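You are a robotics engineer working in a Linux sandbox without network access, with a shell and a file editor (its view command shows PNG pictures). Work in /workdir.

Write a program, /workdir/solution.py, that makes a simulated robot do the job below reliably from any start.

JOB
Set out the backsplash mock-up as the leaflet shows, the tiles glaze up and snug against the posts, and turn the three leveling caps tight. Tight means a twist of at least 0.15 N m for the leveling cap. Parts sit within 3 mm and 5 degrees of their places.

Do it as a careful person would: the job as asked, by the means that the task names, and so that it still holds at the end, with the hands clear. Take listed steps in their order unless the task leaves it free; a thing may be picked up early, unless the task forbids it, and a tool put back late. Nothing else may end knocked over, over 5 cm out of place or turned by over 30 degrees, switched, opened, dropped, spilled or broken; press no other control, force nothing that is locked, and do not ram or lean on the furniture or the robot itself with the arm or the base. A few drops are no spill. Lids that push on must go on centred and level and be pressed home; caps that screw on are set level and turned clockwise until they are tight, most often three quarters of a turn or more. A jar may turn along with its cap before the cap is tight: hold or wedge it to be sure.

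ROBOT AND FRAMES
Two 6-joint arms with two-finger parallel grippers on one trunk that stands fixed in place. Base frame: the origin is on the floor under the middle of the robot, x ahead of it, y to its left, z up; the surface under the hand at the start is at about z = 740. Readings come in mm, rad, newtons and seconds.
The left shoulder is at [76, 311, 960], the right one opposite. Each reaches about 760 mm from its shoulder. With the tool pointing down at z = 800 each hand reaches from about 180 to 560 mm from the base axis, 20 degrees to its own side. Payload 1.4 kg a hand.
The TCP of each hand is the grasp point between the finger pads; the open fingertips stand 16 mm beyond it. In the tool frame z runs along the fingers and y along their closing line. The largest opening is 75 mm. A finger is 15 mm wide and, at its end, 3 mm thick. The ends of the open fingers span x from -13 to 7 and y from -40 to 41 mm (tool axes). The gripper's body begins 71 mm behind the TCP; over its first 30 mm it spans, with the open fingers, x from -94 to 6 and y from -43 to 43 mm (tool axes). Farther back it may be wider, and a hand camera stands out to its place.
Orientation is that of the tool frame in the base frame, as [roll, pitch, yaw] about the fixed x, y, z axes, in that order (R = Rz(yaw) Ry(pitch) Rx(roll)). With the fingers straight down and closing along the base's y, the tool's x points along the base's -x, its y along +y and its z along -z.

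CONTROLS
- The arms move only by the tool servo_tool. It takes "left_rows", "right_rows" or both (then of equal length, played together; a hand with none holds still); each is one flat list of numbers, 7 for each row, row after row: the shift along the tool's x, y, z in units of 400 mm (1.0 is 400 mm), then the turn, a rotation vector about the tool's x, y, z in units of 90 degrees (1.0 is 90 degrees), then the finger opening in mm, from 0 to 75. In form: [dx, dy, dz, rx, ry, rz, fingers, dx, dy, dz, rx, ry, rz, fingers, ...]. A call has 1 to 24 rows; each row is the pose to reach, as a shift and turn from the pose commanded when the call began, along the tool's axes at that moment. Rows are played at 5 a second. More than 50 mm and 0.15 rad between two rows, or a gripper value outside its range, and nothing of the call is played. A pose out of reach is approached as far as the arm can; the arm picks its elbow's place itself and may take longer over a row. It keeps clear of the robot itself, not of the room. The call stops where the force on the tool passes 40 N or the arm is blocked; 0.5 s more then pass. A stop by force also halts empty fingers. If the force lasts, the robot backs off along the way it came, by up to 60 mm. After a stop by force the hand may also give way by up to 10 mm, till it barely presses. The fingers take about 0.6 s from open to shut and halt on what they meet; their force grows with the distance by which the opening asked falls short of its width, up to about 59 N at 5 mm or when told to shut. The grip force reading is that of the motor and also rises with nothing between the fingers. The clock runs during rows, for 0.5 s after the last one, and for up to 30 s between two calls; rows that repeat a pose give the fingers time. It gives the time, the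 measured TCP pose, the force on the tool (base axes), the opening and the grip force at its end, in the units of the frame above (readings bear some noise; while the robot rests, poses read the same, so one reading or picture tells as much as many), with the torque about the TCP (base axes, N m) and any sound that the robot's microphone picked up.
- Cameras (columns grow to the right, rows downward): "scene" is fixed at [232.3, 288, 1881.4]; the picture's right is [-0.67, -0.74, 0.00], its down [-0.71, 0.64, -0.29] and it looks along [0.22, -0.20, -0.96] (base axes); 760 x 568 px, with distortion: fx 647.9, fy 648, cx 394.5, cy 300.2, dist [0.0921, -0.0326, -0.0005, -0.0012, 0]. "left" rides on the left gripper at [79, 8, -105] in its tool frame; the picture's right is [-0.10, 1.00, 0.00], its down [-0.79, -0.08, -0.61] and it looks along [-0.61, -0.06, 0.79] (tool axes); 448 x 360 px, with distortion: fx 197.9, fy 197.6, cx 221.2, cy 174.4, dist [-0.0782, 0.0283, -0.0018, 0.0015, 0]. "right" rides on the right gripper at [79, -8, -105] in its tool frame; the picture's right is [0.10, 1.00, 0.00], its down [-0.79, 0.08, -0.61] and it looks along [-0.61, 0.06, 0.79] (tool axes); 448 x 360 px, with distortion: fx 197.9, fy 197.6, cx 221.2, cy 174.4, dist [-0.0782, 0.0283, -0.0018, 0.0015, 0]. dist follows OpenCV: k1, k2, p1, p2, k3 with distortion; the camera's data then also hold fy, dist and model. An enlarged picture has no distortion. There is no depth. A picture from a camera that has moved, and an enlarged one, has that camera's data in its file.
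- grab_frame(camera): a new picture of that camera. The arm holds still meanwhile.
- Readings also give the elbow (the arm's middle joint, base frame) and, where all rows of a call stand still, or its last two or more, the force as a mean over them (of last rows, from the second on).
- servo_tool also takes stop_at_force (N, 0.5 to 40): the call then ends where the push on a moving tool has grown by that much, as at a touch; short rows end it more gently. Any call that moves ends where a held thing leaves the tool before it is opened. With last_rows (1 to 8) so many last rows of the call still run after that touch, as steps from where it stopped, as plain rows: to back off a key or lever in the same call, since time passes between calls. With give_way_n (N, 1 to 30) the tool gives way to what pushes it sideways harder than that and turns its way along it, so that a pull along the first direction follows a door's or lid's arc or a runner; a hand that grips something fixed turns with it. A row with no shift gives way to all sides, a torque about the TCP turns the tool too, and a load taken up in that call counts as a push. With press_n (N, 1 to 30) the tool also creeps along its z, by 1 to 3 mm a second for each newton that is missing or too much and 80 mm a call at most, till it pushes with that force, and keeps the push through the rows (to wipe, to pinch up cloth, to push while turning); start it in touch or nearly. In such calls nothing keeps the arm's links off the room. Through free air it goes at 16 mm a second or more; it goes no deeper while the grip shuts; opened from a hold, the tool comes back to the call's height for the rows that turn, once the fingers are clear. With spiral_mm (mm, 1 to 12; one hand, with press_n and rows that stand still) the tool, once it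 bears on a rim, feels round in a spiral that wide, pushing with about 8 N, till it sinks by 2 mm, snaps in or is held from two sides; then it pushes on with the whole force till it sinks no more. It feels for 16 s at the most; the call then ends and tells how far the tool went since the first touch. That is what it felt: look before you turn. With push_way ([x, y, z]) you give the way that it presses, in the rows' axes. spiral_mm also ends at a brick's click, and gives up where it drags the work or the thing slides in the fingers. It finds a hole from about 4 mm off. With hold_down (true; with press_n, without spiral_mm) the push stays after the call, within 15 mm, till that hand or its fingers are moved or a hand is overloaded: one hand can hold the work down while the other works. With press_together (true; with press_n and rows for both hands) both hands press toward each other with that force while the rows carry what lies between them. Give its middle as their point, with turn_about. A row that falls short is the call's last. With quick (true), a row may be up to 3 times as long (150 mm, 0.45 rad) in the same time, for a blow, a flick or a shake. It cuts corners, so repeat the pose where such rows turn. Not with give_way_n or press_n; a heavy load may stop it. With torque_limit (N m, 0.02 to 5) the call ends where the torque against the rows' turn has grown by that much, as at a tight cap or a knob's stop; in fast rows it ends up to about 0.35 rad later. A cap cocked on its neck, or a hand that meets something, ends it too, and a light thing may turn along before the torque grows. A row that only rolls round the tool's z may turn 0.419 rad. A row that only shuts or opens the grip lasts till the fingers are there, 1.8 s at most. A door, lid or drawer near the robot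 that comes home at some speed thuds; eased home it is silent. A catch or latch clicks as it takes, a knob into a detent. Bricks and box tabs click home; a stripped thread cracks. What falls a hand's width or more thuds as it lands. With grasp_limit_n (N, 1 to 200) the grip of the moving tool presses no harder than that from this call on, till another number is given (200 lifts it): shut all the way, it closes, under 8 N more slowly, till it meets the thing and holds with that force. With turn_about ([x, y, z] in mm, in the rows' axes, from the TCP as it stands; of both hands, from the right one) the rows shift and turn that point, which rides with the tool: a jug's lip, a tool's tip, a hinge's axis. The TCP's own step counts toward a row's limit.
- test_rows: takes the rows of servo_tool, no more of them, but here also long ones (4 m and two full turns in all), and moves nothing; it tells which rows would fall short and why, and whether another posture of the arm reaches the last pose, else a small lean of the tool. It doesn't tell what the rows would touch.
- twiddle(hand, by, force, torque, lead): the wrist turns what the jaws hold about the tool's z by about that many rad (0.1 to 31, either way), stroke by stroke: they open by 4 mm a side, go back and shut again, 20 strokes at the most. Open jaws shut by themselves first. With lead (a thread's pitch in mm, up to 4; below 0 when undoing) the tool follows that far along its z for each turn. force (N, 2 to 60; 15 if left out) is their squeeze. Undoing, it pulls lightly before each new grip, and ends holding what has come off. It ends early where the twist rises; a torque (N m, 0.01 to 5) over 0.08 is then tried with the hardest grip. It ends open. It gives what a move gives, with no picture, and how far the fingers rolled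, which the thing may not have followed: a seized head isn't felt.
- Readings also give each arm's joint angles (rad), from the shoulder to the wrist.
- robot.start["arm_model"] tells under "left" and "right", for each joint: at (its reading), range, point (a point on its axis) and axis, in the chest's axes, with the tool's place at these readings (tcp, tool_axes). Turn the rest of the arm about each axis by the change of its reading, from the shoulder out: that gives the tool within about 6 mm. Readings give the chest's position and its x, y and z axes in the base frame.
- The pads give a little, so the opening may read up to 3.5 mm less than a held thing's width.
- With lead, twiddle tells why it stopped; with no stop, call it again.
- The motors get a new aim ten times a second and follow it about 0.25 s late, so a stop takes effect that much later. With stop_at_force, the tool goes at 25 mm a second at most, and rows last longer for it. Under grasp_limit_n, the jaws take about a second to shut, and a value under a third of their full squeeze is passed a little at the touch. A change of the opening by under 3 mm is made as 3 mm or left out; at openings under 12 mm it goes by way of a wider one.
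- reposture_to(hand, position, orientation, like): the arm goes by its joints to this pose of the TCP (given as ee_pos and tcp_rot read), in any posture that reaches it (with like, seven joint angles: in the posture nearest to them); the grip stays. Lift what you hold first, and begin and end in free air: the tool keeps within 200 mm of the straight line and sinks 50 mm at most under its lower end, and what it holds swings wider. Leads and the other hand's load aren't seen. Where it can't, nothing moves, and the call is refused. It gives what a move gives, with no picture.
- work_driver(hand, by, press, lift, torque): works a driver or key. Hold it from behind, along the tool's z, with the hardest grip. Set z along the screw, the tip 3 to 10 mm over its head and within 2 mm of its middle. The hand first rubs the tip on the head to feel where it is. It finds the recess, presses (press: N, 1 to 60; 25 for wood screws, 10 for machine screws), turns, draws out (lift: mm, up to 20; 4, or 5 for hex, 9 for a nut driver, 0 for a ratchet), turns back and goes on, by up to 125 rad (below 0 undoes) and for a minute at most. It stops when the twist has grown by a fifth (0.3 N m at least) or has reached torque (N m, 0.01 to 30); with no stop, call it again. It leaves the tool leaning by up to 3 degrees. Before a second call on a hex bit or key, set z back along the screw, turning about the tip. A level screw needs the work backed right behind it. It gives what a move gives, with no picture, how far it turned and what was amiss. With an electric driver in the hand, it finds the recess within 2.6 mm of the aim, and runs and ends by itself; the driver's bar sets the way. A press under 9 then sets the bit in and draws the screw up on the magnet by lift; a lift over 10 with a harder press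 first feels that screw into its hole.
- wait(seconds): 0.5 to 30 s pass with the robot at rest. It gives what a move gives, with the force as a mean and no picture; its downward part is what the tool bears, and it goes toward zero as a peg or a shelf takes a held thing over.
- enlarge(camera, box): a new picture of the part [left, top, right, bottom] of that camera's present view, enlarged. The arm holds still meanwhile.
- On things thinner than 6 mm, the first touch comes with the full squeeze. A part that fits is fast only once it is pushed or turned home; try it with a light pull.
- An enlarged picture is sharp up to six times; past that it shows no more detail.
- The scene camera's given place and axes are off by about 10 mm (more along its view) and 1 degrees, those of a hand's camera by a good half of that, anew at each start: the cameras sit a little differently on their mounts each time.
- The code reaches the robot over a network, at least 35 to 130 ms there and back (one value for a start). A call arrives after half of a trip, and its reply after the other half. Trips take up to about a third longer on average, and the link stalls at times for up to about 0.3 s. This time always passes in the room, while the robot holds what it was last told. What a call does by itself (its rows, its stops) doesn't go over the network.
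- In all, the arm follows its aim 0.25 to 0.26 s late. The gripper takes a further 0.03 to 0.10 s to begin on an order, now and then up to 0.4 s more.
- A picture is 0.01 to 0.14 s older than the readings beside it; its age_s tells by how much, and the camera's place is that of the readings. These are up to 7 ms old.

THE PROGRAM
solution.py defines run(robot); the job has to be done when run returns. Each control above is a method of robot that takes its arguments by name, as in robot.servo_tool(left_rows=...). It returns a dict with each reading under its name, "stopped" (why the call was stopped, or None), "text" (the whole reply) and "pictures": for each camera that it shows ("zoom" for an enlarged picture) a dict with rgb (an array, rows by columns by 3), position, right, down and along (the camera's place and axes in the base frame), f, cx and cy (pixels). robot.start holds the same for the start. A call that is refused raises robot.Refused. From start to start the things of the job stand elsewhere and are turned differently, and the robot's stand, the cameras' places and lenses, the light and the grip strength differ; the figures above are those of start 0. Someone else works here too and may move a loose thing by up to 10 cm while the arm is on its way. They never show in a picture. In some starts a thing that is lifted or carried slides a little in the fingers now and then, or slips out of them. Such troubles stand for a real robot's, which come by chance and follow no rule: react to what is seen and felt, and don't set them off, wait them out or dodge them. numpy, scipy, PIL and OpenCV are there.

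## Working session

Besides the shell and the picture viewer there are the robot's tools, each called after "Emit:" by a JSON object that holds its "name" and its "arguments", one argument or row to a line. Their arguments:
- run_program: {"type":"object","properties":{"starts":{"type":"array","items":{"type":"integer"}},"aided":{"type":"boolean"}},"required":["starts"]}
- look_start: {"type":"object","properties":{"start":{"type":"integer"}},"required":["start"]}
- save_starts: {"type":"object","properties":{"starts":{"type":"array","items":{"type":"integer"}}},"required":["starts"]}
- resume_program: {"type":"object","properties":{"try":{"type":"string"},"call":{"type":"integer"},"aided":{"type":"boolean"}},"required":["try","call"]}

Start 0 reads:
time: 0.0
left_ee_pos: [258.6, 471.5, 990.1]
left_tcp_rot: [3.126, -0.003, -3.138]
left_contact_force: [-0.4, -1.7, 0.6]
left_ft_torque: [0.01, 0.01, 0.01]
left_width: 75.0
left_grip_force: 0.2
left_joint angles: [-0.607, 0.087, 0.0, 1.695, 1.353, 1.587, -0.606]
left_elbow: [96.0, 325.0, 1223.1]
right_ee_pos: [266.7, -455.2, 981.7]
right_tcp_rot: [-3.124, -0.003, 3.135]
right_contact_force: [0.3, -0.4, 0.5]
right_ft_torque: [-0.03, -0.02, 0.02]
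right_width: 75.0
right_grip_force: 0.0
right_joint angles: [-0.545, 0.082, 0.0, 1.735, 1.319, 1.587, -0.538]
right_elbow: [94.9, -322.0, 1223.1]
chest position: [-0.1, 0.2, 960.0]
chest axes: [[1.0, -0.0004, 0.0], [0.0004, 1.0, 0.0], [0.0, 0.0, 1.0]]
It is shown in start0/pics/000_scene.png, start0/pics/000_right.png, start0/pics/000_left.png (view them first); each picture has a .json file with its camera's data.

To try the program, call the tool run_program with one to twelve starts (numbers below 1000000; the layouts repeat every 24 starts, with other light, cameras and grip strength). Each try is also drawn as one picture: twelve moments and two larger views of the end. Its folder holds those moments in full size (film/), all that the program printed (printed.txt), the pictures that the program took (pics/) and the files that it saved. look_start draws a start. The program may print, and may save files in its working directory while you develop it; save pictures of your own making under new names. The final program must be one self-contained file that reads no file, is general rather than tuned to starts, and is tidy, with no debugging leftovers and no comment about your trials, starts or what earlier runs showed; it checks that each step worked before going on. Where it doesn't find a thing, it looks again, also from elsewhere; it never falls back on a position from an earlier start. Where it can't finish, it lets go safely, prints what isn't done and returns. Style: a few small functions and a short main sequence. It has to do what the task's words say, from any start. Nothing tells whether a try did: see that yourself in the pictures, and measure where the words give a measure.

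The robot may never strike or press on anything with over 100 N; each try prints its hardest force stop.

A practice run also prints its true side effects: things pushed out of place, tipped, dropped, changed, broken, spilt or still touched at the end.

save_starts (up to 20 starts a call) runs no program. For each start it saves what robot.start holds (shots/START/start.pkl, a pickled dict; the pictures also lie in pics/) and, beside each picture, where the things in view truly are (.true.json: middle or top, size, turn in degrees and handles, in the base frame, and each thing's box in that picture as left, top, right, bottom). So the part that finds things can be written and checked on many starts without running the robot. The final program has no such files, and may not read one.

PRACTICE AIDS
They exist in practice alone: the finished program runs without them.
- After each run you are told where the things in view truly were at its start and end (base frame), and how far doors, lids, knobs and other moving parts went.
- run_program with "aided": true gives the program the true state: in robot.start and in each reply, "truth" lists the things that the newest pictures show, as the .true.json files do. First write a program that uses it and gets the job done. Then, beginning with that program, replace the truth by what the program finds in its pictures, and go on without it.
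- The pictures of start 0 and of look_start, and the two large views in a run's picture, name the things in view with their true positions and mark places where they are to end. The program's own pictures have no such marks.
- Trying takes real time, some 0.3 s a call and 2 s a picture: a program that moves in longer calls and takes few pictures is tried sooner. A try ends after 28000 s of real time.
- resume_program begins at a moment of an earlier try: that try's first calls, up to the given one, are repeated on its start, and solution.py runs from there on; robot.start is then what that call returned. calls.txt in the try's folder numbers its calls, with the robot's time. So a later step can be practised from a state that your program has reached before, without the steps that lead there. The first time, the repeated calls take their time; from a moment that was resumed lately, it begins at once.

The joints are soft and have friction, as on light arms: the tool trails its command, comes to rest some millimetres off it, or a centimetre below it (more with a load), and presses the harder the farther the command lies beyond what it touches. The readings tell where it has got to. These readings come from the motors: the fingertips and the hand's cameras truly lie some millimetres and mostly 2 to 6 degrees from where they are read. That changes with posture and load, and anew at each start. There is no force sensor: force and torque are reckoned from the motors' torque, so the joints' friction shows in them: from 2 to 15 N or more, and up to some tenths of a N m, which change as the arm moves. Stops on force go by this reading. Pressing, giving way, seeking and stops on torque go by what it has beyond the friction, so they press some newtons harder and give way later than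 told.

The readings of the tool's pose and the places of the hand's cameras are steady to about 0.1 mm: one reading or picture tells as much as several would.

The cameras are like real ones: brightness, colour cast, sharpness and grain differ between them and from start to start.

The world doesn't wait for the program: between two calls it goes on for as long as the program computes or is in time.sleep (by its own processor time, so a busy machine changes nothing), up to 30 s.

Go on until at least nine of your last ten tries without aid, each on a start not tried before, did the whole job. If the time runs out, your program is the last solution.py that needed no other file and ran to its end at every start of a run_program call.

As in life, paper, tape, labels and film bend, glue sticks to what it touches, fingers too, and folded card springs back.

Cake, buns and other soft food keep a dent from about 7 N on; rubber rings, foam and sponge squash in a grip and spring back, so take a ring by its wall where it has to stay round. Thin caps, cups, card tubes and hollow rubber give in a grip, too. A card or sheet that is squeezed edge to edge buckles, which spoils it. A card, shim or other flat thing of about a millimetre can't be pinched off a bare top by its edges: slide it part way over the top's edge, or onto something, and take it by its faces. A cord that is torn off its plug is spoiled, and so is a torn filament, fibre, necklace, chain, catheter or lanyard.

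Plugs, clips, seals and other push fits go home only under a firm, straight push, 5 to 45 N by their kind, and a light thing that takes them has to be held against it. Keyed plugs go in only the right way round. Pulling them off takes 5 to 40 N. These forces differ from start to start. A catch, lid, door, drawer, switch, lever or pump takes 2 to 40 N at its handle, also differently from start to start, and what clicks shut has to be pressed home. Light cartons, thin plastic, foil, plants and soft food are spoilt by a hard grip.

```bash
cd /workdir; ls -laR . | head -50; cat start0/pics/*.json; nproc; free -g; python3 -c "import cv2, scipy, numpy; print(cv2.__version__, scipy.__version__, numpy.__version__)"
```

```text
.:
total 16
drwxr-xr-x  4 agent agent 4096 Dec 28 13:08 .
drwxr-xr-x 22 root  root  4096 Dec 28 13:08 ..
drwxr-xr-x  2 agent agent 4096 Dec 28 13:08 pics
drwxr-xr-x  3 agent agent 4096 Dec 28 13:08 start0

./pics:
total 8
drwxr-xr-x 2 agent agent 4096 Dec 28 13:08 .
drwxr-xr-x 4 agent agent 4096 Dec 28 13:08 ..

./start0:
total 12
drwxr-xr-x 3 agent agent 4096 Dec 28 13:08 .
drwxr-xr-x 4 agent agent 4096 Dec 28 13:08 ..
drwxr-xr-x 2 agent agent 4096 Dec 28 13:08 pics

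./start0/pics:
total 1036
drwxr-xr-x 2 agent agent   4096 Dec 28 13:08 .
drwxr-xr-x 3 agent agent   4096 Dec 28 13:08 ..
-rw-r--r-- 1 agent agent    275 Jan  1  1970 000_left.json
-rw-r--r-- 1 agent agent 212236 Jan  1  1970 000_left.png
-rw-r--r-- 1 agent agent    273 Jan  1  1970 000_right.json
-rw-r--r-- 1 agent agent 214760 Jan  1  1970 000_right.png
-rw-r--r-- 1 agent agent    277 Jan  1  1970 000_scene.json
-rw-r--r-- 1 agent agent 609907 Jan  1  1970 000_scene.png
{"position": [180.0, 476.5, 1094.8], "right": [0.0945, 0.9954, 0.0145], "down": [0.7883, -0.0837, 0.6095], "along": [0.608, -0.0462, -0.7927], "f": 197.9, "cx": 221.2, "cy": 174.4, "fy": 197.6, "dist": [-0.0782, 0.0283, -0.0018, 0.0015, 0], "model": "radial", "age_s": 0.041}{"position": [188.0, -460.8, 1087.6], "right": [-0.09, 0.9958, -0.0177], "down": [0.7889, 0.0822, 0.6089], "along": [0.6078, 0.0409, -0.793], "f": 197.9, "cx": 221.2, "cy": 174.4, "fy": 197.6, "dist": [-0.0782, 0.0283, -0.0018, 0.0015, 0], "model": "radial", "age_s": 0.04}{"position": [232.3, 288.0, 1881.4], "right": [-0.6674, -0.7447, 0.0], "down": [-0.7121, 0.6383, -0.2924], "along": [0.2177, -0.1952, -0.9563], "f": 647.9, "cx": 394.5, "cy": 300.2, "fy": 648.0, "dist": [0.0921, -0.0326, -0.0005, -0.0012, 0], "model": "radial", "age_s": 0.024}2
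               total        used        free      shared  buff/cache   available
Mem:               3           0           3           0           0           3
Swap:              0           0           0
4.12.0 1.16.1 2.3.5
```

View /workdir/start0/pics/000_scene.png

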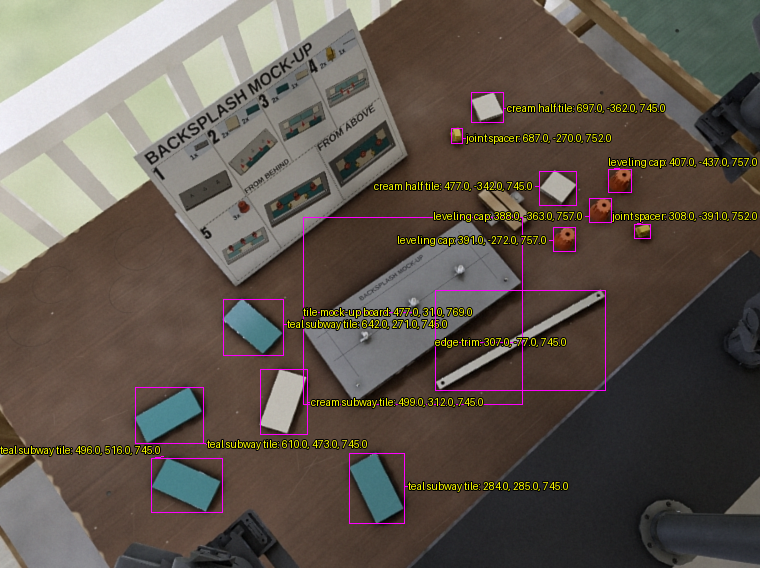

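View /workdir/start0/pics/000_right.png

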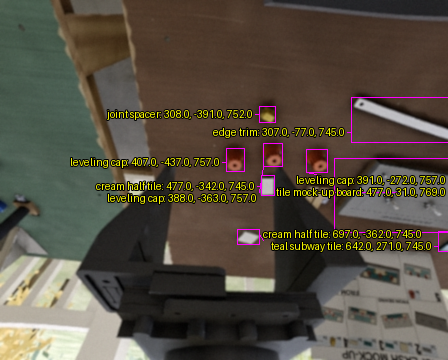

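View /workdir/start0/pics/000_left.png

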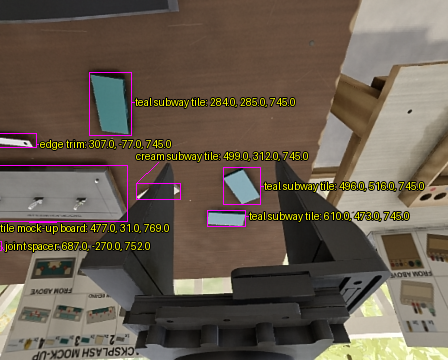

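Emit:
{"name": "save_starts", "arguments": {
  "starts": [0,1,2,3,4,5,6,7,8,9,10,11]
}}

```text
shots/0: start.pkl, pics/000_scene.true.json, pics/000_right.true.json, pics/000_left.true.json
shots/1: start.pkl, pics/000_scene.true.json, pics/000_right.true.json, pics/000_left.true.json
shots/2: start.pkl, pics/000_scene.true.json, pics/000_right.true.json, pics/000_left.true.json
shots/3: start.pkl, pics/000_scene.true.json, pics/000_right.true.json, pics/000_left.true.json
shots/4: start.pkl, pics/000_scene.true.json, pics/000_right.true.json, pics/000_left.true.json
shots/5: start.pkl, pics/000_scene.true.json, pics/000_right.true.json, pics/000_left.true.json
shots/6: start.pkl, pics/000_scene.true.json, pics/000_right.true.json, pics/000_left.true.json
shots/7: start.pkl, pics/000_scene.true.json, pics/000_right.true.json, pics/000_left.true.json
shots/8: start.pkl, pics/000_scene.true.json, pics/000_right.true.json, pics/000_left.true.json
shots/9: start.pkl, pics/000_scene.true.json, pics/000_right.true.json, pics/000_left.true.json
shots/10: start.pkl, pics/000_scene.true.json, pics/000_right.true.json, pics/000_left.true.json
shots/11: start.pkl, pics/000_scene.true.json, pics/000_right.true.json, pics/000_left.true.json
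```

```bash
cd /workdir; cat > solution.py <<'EOF'
import numpy as np, pickle
def run(robot):
    print({k:v for k,v in robot.start.items() if k not in('pictures',)})
    for box in ([120,0,420,290],[140,110,260,230],[210,70,330,190],[280,20,400,140],[180,180,300,290],[255,140,375,250],[310,100,420,200],[300,210,530,410],[450,160,570,260],[540,150,660,260],[420,280,610,400]):
        r=robot.enlarge(camera='scene',box=box)
        print(r['text'])
EOF
```

```text
(no output)
```

Emit:
{"name": "run_program", "arguments": {
  "starts": [0],
  "aided": true
}}

```text
start 0: the program ran to its end; ended at 2 s after 11 calls; force stops 0; side effects: none; picture: runs/002_start0/film.png
truly, at the start (base frame, mm): tile mock-up board middle [477.0, 31.0, 769.0], turned -95.0 degrees; cream half tile middle [697.0, -362.0, 745.0], turned -111.0 degrees; teal subway tile middle [284.0, 285.0, 745.0], turned -13.0 degrees; teal subway tile middle [610.0, 473.0, 745.0], turned -100.0 degrees; cream half tile middle [477.0, -342.0, 745.0], turned -80.0 degrees; teal subway tile middle [642.0, 271.0, 745.0], turned 9.0 degrees; cream subway tile middle [499.0, 312.0, 745.0], turned -57.0 degrees; teal subway tile middle [496.0, 516.0, 745.0], turned -154.0 degrees; joint spacer middle [687.0, -270.0, 752.0], turned -119.0 degrees; joint spacer middle [308.0, -391.0, 752.0], turned 157.0 degrees; edge trim middle [307.0, -77.0, 745.0], turned -102.0 degrees; leveling cap middle [391.0, -272.0, 757.0], turned 101.0 degrees; leveling cap middle [388.0, -363.0, 757.0], turned 162.0 degrees; leveling cap middle [407.0, -437.0, 757.0], turned -70.0 degrees
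truly, at the end (base frame, mm): tile mock-up board middle [477.0, 31.0, 769.0], turned -95.0 degrees; cream half tile middle [697.0, -362.0, 745.0], turned -111.0 degrees; teal subway tile middle [284.0, 285.0, 745.0], turned -13.0 degrees; teal subway tile middle [610.0, 473.0, 745.0], turned -100.0 degrees; cream half tile middle [477.0, -342.0, 745.0], turned -80.0 degrees; teal subway tile middle [642.0, 271.0, 745.0], turned 9.0 degrees; cream subway tile middle [499.0, 312.0, 745.0], turned -57.0 degrees; teal subway tile middle [496.0, 516.0, 745.0], turned -154.0 degrees; joint spacer middle [687.0, -270.0, 752.0], turned -119.0 degrees; joint spacer middle [308.0, -391.0, 752.0], turned 157.0 degrees; edge trim middle [307.0, -77.0, 745.0], turned -102.0 degrees; leveling cap middle [391.0, -272.0, 757.0], turned 101.0 degrees; leveling cap middle [388.0, -363.0, 757.0], turned 162.0 degrees; leveling cap middle [407.0, -437.0, 757.0], turned -70.0 degrees
yaw': -102.0, 'tilt': 0, 'foot_top_z': [740.0, 751.0]}, {'name': 'leveling cap', 'centre': [391.0, -272.0, 757.0], 'size': [36.0, 36.0, 35.0], 'yaw': 101.0, 'tilt': 0, 'foot_top_z': [740.0, 775.0]}, {'name': 'leveling cap', 'centre': [388.0, -363.0, 757.0], 'size': [36.0, 36.0, 35.0], 'yaw': 162.0, 'tilt': 0, 'foot_top_z': [740.0, 775.0]}, {'name': 'leveling cap', 'centre': [407.0, -437.0, 757.0], 'size': [36.0, 36.0, 35.0], 'yaw': -70.0, 'tilt': 0, 'foot_top_z': [740.0, 775.0]}], 'arm_model': {'left': {'at': [-0.60807, 0.08796, 0.0, 1.69437, 1.35263, 1.58563, -0.60493], 'range': [[-2.58309, 3.01942], [-1.53589, 2.05949], [0.0, 0.0], [0.03491, 3.05433], [-1.53589, 1.53589], [0.03491, 3.10669], [-2.05949, 2.05949]], 'point': [[60.0, 300.0, -40.9], [76.4, 311.4, 0.0], [76.4, 311.4, 0.0], [95.4, 324.6, 263.0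], [302.4, 468.7, 270.2], [335.2, 491.6, 196.5], [302.7, 469.6, 160.9]], 'axis': [[0.0, 0.0, -1.0], [-0.5713, 0.8208, 0.0], [0.0, 0.0, 0.0], [-0.5713, 0.8208, 0.0], [-0.5713, 0.8208, 0.0], [0.8207, 0.5713, 0.0068], [0.0029, -0.0161, 0.9999]], 'slides': [False, False, False, False, False, False, False], 'tcp': [258.3, 471.5, 30.1], 'tool_axes': [[-1.0, -0.0033, 0.0029], [-0.0032, 0.9999, 0.0161], [-0.0029, 0.0161, -0.9999]]}, 'right': {'at': [-0.54524, 0.08186, 0.0, 1.73451, 1.31912, 1.58668, -0.53809], 'range': [[-2.58309, 3.01942], [-1.53589, 2.05949], [0.0, 0.0], [0.03491, 3.05433], [-1.53589, 1.53589], [0.03491, 3.10669], [-2.05949, 2.05949]], 'point': [[60.0, -300.0, -40.9], [77.1, -310.4, 0.0], [77.1, -310.4, 0.0], [95.6, -321.6, 263.1], [311.2, -452.4, 261.7], [345.4, -473.1, 188.0], [311.5, -453.2, 152.4]], 'axis': [[0.0, 0.0, 1.0], [0.5187, 0.855, 0.0], [0.0, 0.0, 0.0], [0.5187, 0.855, 0.0], [0.5187, 0.855, 0.0], [-0.855, 0.5187, -0.006], [-0.0032, -0.0167, -0.9999]], 'slides': [False, False, False, False, False, False, False], 'tcp': [267.1, -455.1, 21.6], 'tool_axes': [[-1.0, 0.0073, 0.003], [0.0072, 0.9998, -0.0167], [-0.0032, -0.0167, -0.9999]]}}}
2.00 times; it has an f, cx and cy of its own
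4.78 times; it has an f, cx and cy of its own
4.80 times; it has an f, cx and cy of its own
4.86 times; it has an f, cx and cy of its own
5.20 times; it has an f, cx and cy of its own
5.20 times; it has an f, cx and cy of its own
5.76 times; it has an f, cx and cy of its own
2.85 times; it has an f, cx and cy of its own
5.71 times; it has an f, cx and cy of its own
5.20 times; it has an f, cx and cy of its own
4.04 times; it has an f, cx and cy of its own
```

```bash
cd /workdir; ls -R runs | head -80; cat shots/0/pics/000_scene.true.json; echo; head -c 3000 runs/002_start0/printed.txt; cat runs/002_start0/calls.txt
```

```text
runs:
002_start0

runs/002_start0:
calls.txt
film
film.png
pics
printed.txt
solution.py

runs/002_start0/film:
00_0s.png
01_0s.png
02_0s.png
03_0s.png
04_0s.png
05_0s.png
06_2s.png
07_2s.png
08_2s.png
09_2s.png
10_2s.png
11_2s.png

runs/002_start0/pics:
000_left.json
000_left.png
000_right.json
000_right.png
000_scene.json
000_scene.png
001_zoom.json
001_zoom.png
002_zoom.json
002_zoom.png
003_zoom.json
003_zoom.png
004_zoom.json
004_zoom.png
005_zoom.json
005_zoom.png
006_zoom.json
006_zoom.png
007_zoom.json
007_zoom.png
008_zoom.json
008_zoom.png
009_zoom.json
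009_zoom.png
010_zoom.json
010_zoom.png
011_zoom.json
011_zoom.png
{"time_s": 0.0, "things": [{"name": "tile mock-up board", "centre": [477.0, 31.0, 769.0], "size": [370.0, 160.0, 58.0], "yaw": -95.0, "tilt": 0, "foot_top_z": [740.0, 798.0], "box": [303, 217, 522, 404]}, {"name": "cream half tile", "centre": [697.0, -362.0, 745.0], "size": [48.0, 50.0, 10.0], "yaw": -111.0, "tilt": 0, "foot_top_z": [740.0, 750.0], "box": [471, 92, 503, 122]}, {"name": "teal subway tile", "centre": [284.0, 285.0, 745.0], "size": [100.0, 50.0, 10.0], "yaw": -13.0, "tilt": 0, "foot_top_z": [740.0, 750.0], "box": [349, 453, 404, 523]}, {"name": "teal subway tile", "centre": [610.0, 473.0, 745.0], "size": [100.0, 50.0, 10.0], "yaw": -100.0, "tilt": 0, "foot_top_z": [740.0, 750.0], "box": [135, 387, 203, 443]}, {"name": "cream half tile", "centre": [477.0, -342.0, 745.0], "size": [48.0, 50.0, 10.0], "yaw": -80.0, "tilt": 0, "foot_top_z": [740.0, 750.0], "box": [539, 171, 576, 205]}, {"name": "teal subway tile", "centre": [642.0, 271.0, 745.0], "size": [100.0, 50.0, 10.0], "yaw": 9.0, "tilt": 0, "foot_top_z": [740.0, 750.0], "box": [223, 299, 283, 355]}, {"name": "cream subway tile", "centre": [499.0, 312.0, 745.0], "size": [100.0, 50.0, 10.0], "yaw": -57.0, "tilt": 0, "foot_top_z": [740.0, 750.0], "box": [260, 369, 307, 434]}, {"name": "teal subway tile", "centre": [496.0, 516.0, 745.0], "size": [100.0, 50.0, 10.0], "yaw": -154.0, "tilt": 0, "foot_top_z": [740.0, 750.0], "box": [151, 458, 222, 512]}, {"name": "joint spacer", "centre": [687.0, -270.0, 752.0], "size": [20.0, 20.0, 25.0], "yaw": -119.0, "tilt": 0, "foot_top_z": [740.0, 765.0], "box": [451, 128, 462, 143]}, {"name": "joint spacer", "centre": [308.0, -391.0, 752.0], "size": [20.0, 20.0, 25.0], "yaw": 157.0, "tilt": 0, "foot_top_z":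 [740.0, 765.0], "box": [634, 224, 650, 238]}, {"name": "edge trim", "centre": [307.0, -77.0, 745.0], "size": [348.0, 14.0, 11.0], "yaw": -102.0, "tilt": 0, "foot_top_z": [740.0, 751.0], "box": [435, 290, 605, 390]}, {"name": "leveling cap", "centre": [391.0, -272.0, 757.0], "size": [36.0, 36.0, 35.0], "yaw": 101.0, "tilt": 0, "foot_top_z": [740.0, 775.0], "box": [553, 227, 575, 251]}, {"name": "leveling cap", "centre": [388.0, -363.0, 757.0], "size": [36.0, 36.0, 35.0], "yaw": 162.0, "tilt": 0, "foot_top_z": [740.0, 775.0], "box": [589, 198, 611, 222]}, {"name": "leveling cap", "centre": [407.0, -437.0, 757.0], "size": [36.0, 36.0, 35.0], "yaw": -70.0, "tilt": 0, "foot_top_z": [740.0, 775.0], "box": [608, 169, 631, 192]}]}
{'stopped': None, 'text': 'time: 0.0\nleft_ee_pos: [258.6, 471.5, 990.1]\nleft_tcp_rot: [3.126, -0.003, -3.138]\nleft_contact_force: [-0.4, -1.7, 0.6]\nleft_ft_torque: [0.01, 0.01, 0.01]\nleft_width: 75.0\nleft_grip_force: 0.2\nleft_joint angles: [-0.607, 0.087, 0.0, 1.695, 1.353, 1.587, -0.606]\nleft_elbow: [96.0, 325.0, 1223.1]\nright_ee_pos: [266.7, -455.2, 981.7]\nright_tcp_rot: [-3.124, -0.003, 3.135]\nright_contact_force: [0.3, -0.4, 0.5]\nright_ft_torque: [-0.03, -0.02, 0.02]\nright_width: 75.0\nright_grip_force: 0.0\nright_joint angles: [-0.545, 0.082, 0.0, 1.735, 1.319, 1.587, -0.538]\nright_elbow: [94.9, -322.0, 1223.1]\nchest position: [-0.1, 0.2, 960.0]\nchest axes: [[1.0, -0.0004, 0.0], [0.0004, 1.0, 0.0], [0.0, 0.0, 1.0]]', 'time': 0.0, 'left_ee_pos': [258.6, 471.5, 990.1], 'left_tcp_rot': [3.126, -0.003, -3.138], 'left_contact_force': [-0.4, -1.7, 0.6], 'left_ft_torque': [0.01, 0.01, 0.01], 'left_width': 75.0, 'left_grip_force': 0.2, 'left_joint angles': [-0.607, 0.087, 0.0, 1.695, 1.353, 1.587, -0.606], 'left_elbow': [96.0, 325.0, 1223.1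], 'right_ee_pos': [266.7, -455.2, 981.7], 'right_tcp_rot': [-3.124, -0.003, 3.135], 'right_contact_force': [0.3, -0.4, 0.5], 'right_ft_torque': [-0.03, -0.02, 0.02], 'right_width': 75.0, 'right_grip_force': 0.0, 'right_joint angles': [-0.545, 0.082, 0.0, 1.735, 1.319, 1.587, -0.538], 'right_elbow': [94.9, -322.0, 1223.1], 'chest position': [-0.1, 0.2, 960.0], 'chest axes': [[1.0, -0.0004, 0.0], [0.0004, 1.0, 0.0], [0.0, 0.0, 1.0]], 'truth': [{'name': 'tile mock-up board', 'centre': [477.0, 31.0, 769.0], 'size': [370.0, 160.0, 58.0], 'yaw': -95.0, 'tilt': 0, 'foot_top_z': [740.0, 798.0]}, {'name': 'cream half tile', 'centre': [697.0, -362.0, 745.0], 'size': [48.0, 50.0, 10.0], 'yaw': -111.0, 'tilt': 0, 'foot_top_z': [740.0, 750.0]}, {'name': 'teal subway tile', 'centre': [284.0, 285.0, 745.0], 'size': [100.0, 50.0, 10.0], 'yaw': -13.0, 'tilt': 0, 'foot_top_z': [740.0, 750.0]}, {'name': 'teal subway tile', 'centre': [610.0, 473.0, 745.0], 'size': [100.0, 50.0, 10.0], 'yaw': -100.0, 'tilt': 0, 'foot_top_z': [740.0, 750.0]}, {'name': 'cream half tile', 'centre': [477.0, -342.0, 745.0], 'size': [48.0, 50.0, 10.0], 'yaw': -80.0, 'tilt': 0, 'foot_top_z': [740.0, 750.0]}, {'name': 'teal subway tile', 'centre': [642.0, 271.0, 745.0], 'size': [100.0, 50.0, 10.0], 'yaw': 9.0, 'tilt': 0, 'foot_top_z': [740.0, 750.0]}, {'name': 'cream subway tile', 'centre': [499.0, 312.0, 745.0], 'size': [100.0, 50.0, 10.0], 'yaw': -57.0, 'tilt': 0, 'foot_top_z': [740.0, 750.0]}, {'name': 'teal subway tile', 'centre': [496.0, 516.0, 745.0], 'size': [100.0, 50.0, 10.0], 'yaw': -154.0, 'tilt': 0, 'foot_top_z': [740.0, 750.0]}, {'name': 'joint spacer', 'centre': [687.0, -270.0, 752.0], 'size': [20.0, 20.0, 25.0], 'yaw': -119.0, 'tilt': 0, 'foot_top_z': [740.0, 765.0]}, {'name': 'joint spacer', 'centre':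 [308.0, -391.0, 752.0], 'size': [20.0, 20.0, 25.0], 'yaw': 157.0, 'tilt': 0, 'foot_top_z': [740.0, 765.0]}, {'name': 'edge trim1 0.1 s enlarge
2 0.2 s enlarge
3 0.4 s enlarge
4 0.5 s enlarge
5 0.7 s enlarge
6 0.8 s enlarge
7 0.9 s enlarge
8 1.1 s enlarge
9 1.2 s enlarge
10 1.4 s enlarge
11 1.5 s enlarge
```

View /workdir/runs/002_start0/pics/001_zoom.png

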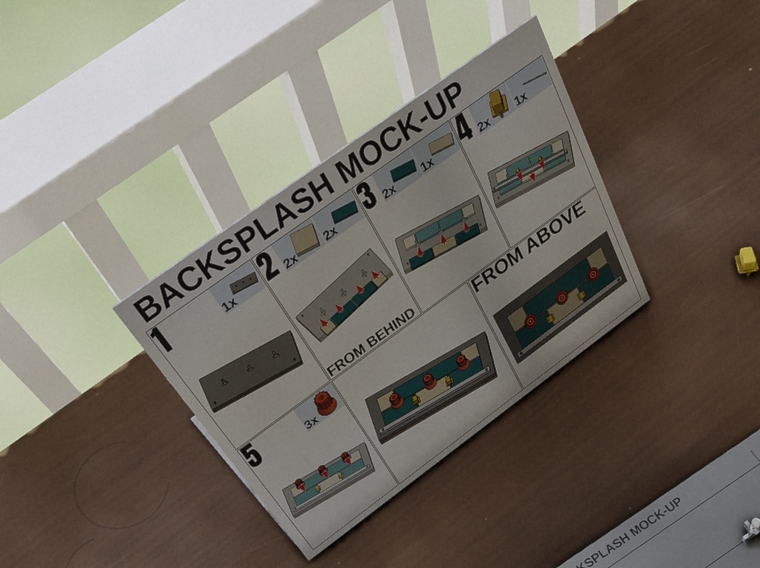

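View /workdir/runs/002_start0/pics/002_zoom.png

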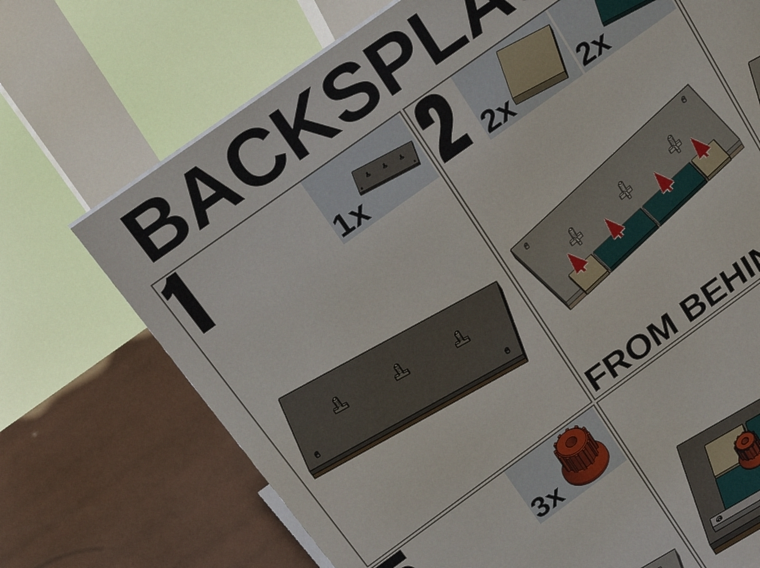

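View /workdir/runs/002_start0/pics/003_zoom.png

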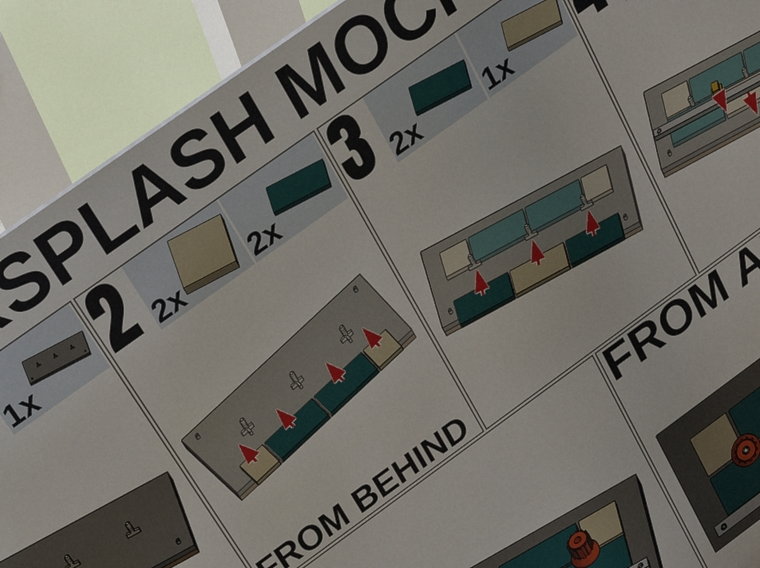

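View /workdir/runs/002_start0/pics/004_zoom.png

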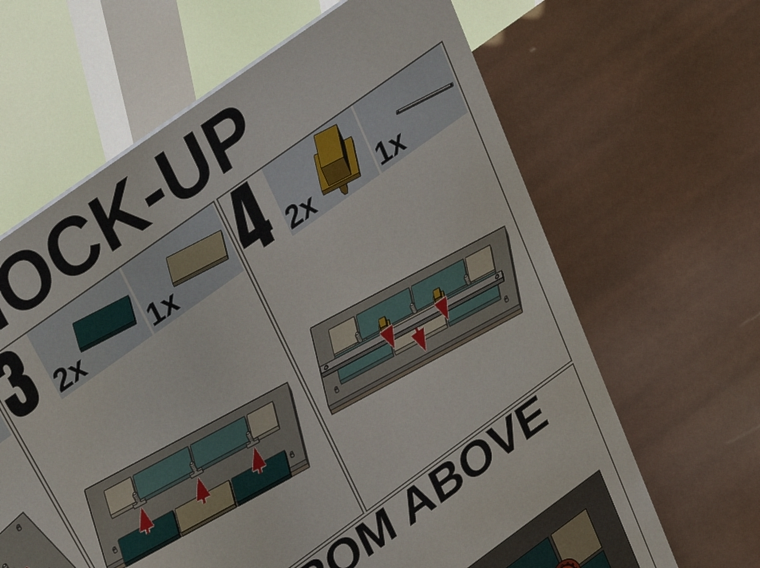

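View /workdir/runs/002_start0/pics/005_zoom.png

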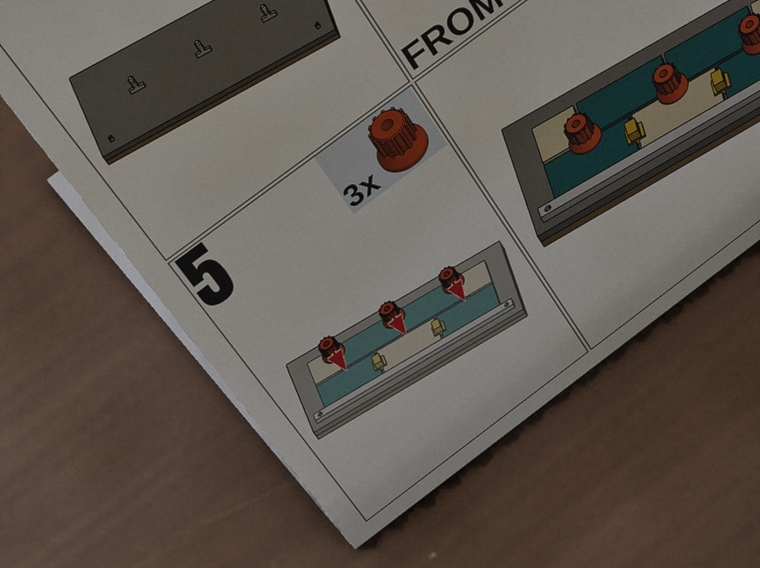

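View /workdir/runs/002_start0/pics/006_zoom.png

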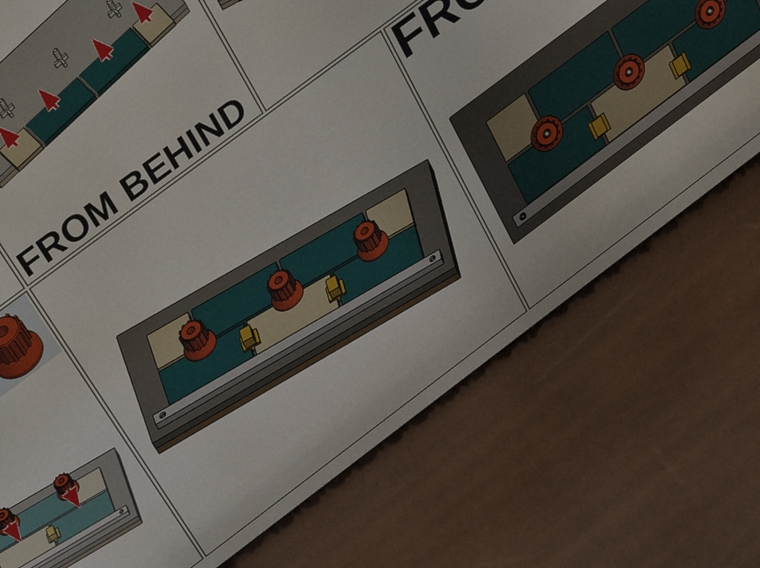

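View /workdir/runs/002_start0/pics/007_zoom.png

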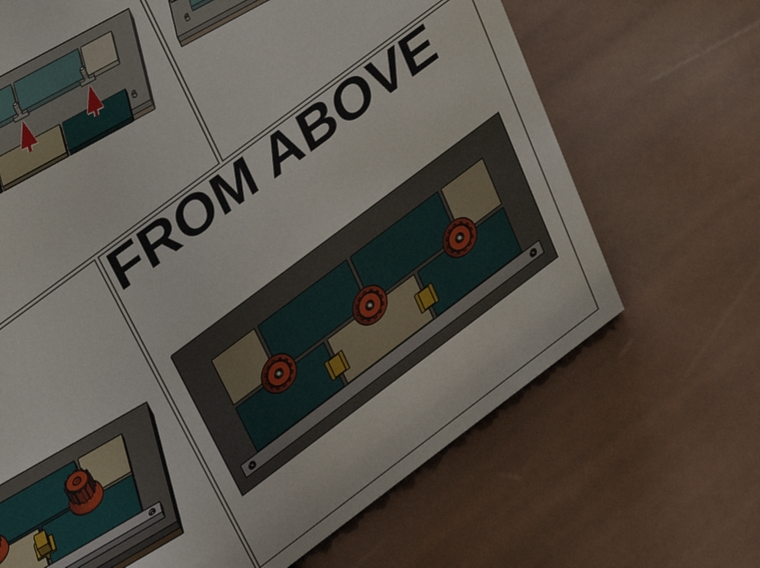

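View /workdir/runs/002_start0/pics/008_zoom.png

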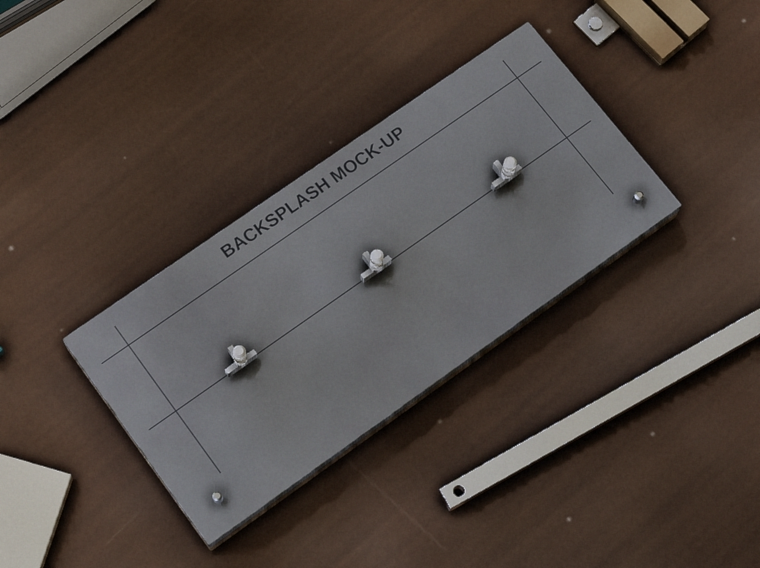

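View /workdir/runs/002_start0/pics/009_zoom.png

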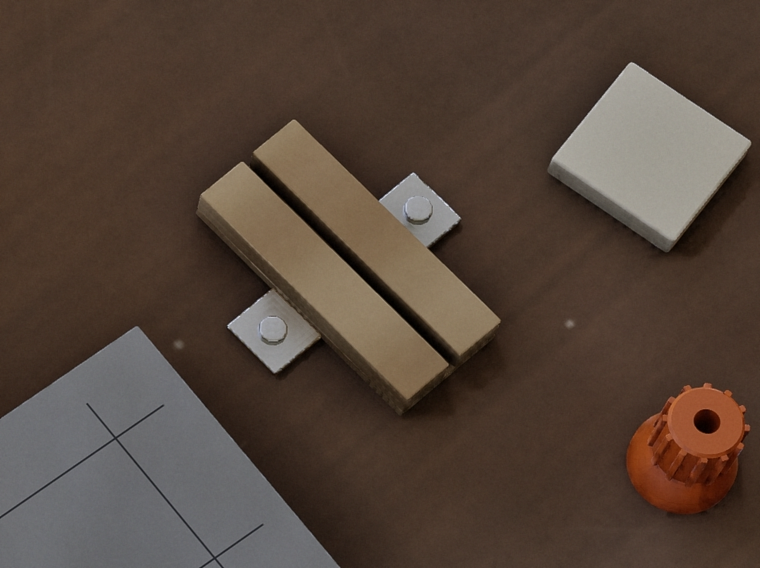

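View /workdir/runs/002_start0/pics/010_zoom.png

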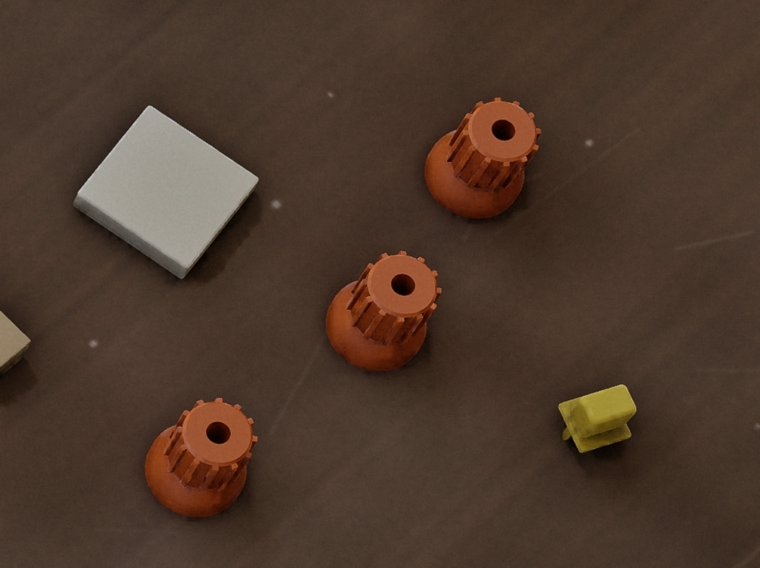

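View /workdir/runs/002_start0/pics/011_zoom.png

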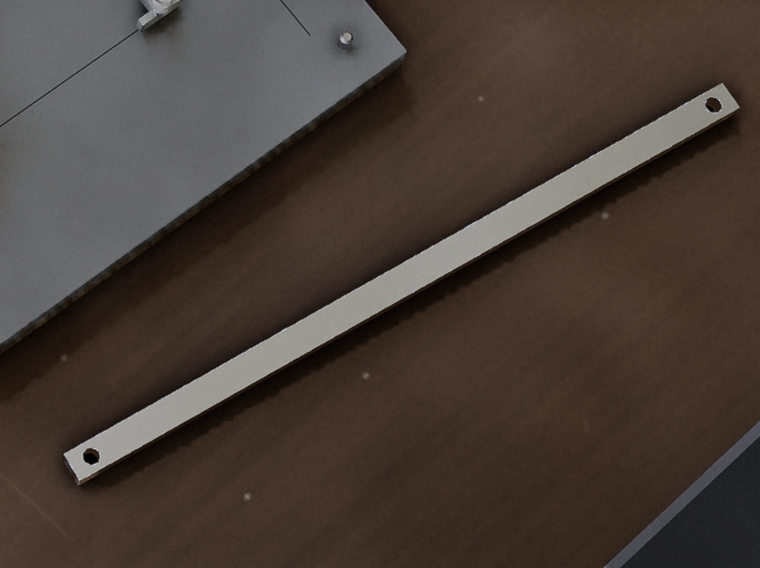

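Emit:
{"name": "save_starts", "arguments": {
  "starts": [24,25,26,27,28,29,30,31,32,33,34,35]
}}

```text
shots/24: start.pkl, pics/000_scene.true.json, pics/000_right.true.json, pics/000_left.true.json
shots/25: start.pkl, pics/000_scene.true.json, pics/000_right.true.json, pics/000_left.true.json
shots/26: start.pkl, pics/000_scene.true.json, pics/000_right.true.json, pics/000_left.true.json
shots/27: start.pkl, pics/000_scene.true.json, pics/000_right.true.json, pics/000_left.true.json
shots/28: start.pkl, pics/000_scene.true.json, pics/000_right.true.json, pics/000_left.true.json
shots/29: start.pkl, pics/000_scene.true.json, pics/000_right.true.json, pics/000_left.true.json
shots/30: start.pkl, pics/000_scene.true.json, pics/000_right.true.json, pics/000_left.true.json
shots/31: start.pkl, pics/000_scene.true.json, pics/000_right.true.json, pics/000_left.true.json
shots/32: start.pkl, pics/000_scene.true.json, pics/000_right.true.json, pics/000_left.true.json
shots/33: start.pkl, pics/000_scene.true.json, pics/000_right.true.json, pics/000_left.true.json
shots/34: start.pkl, pics/000_scene.true.json, pics/000_right.true.json, pics/000_left.true.json
shots/35: start.pkl, pics/000_scene.true.json, pics/000_right.true.json, pics/000_left.true.json
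```

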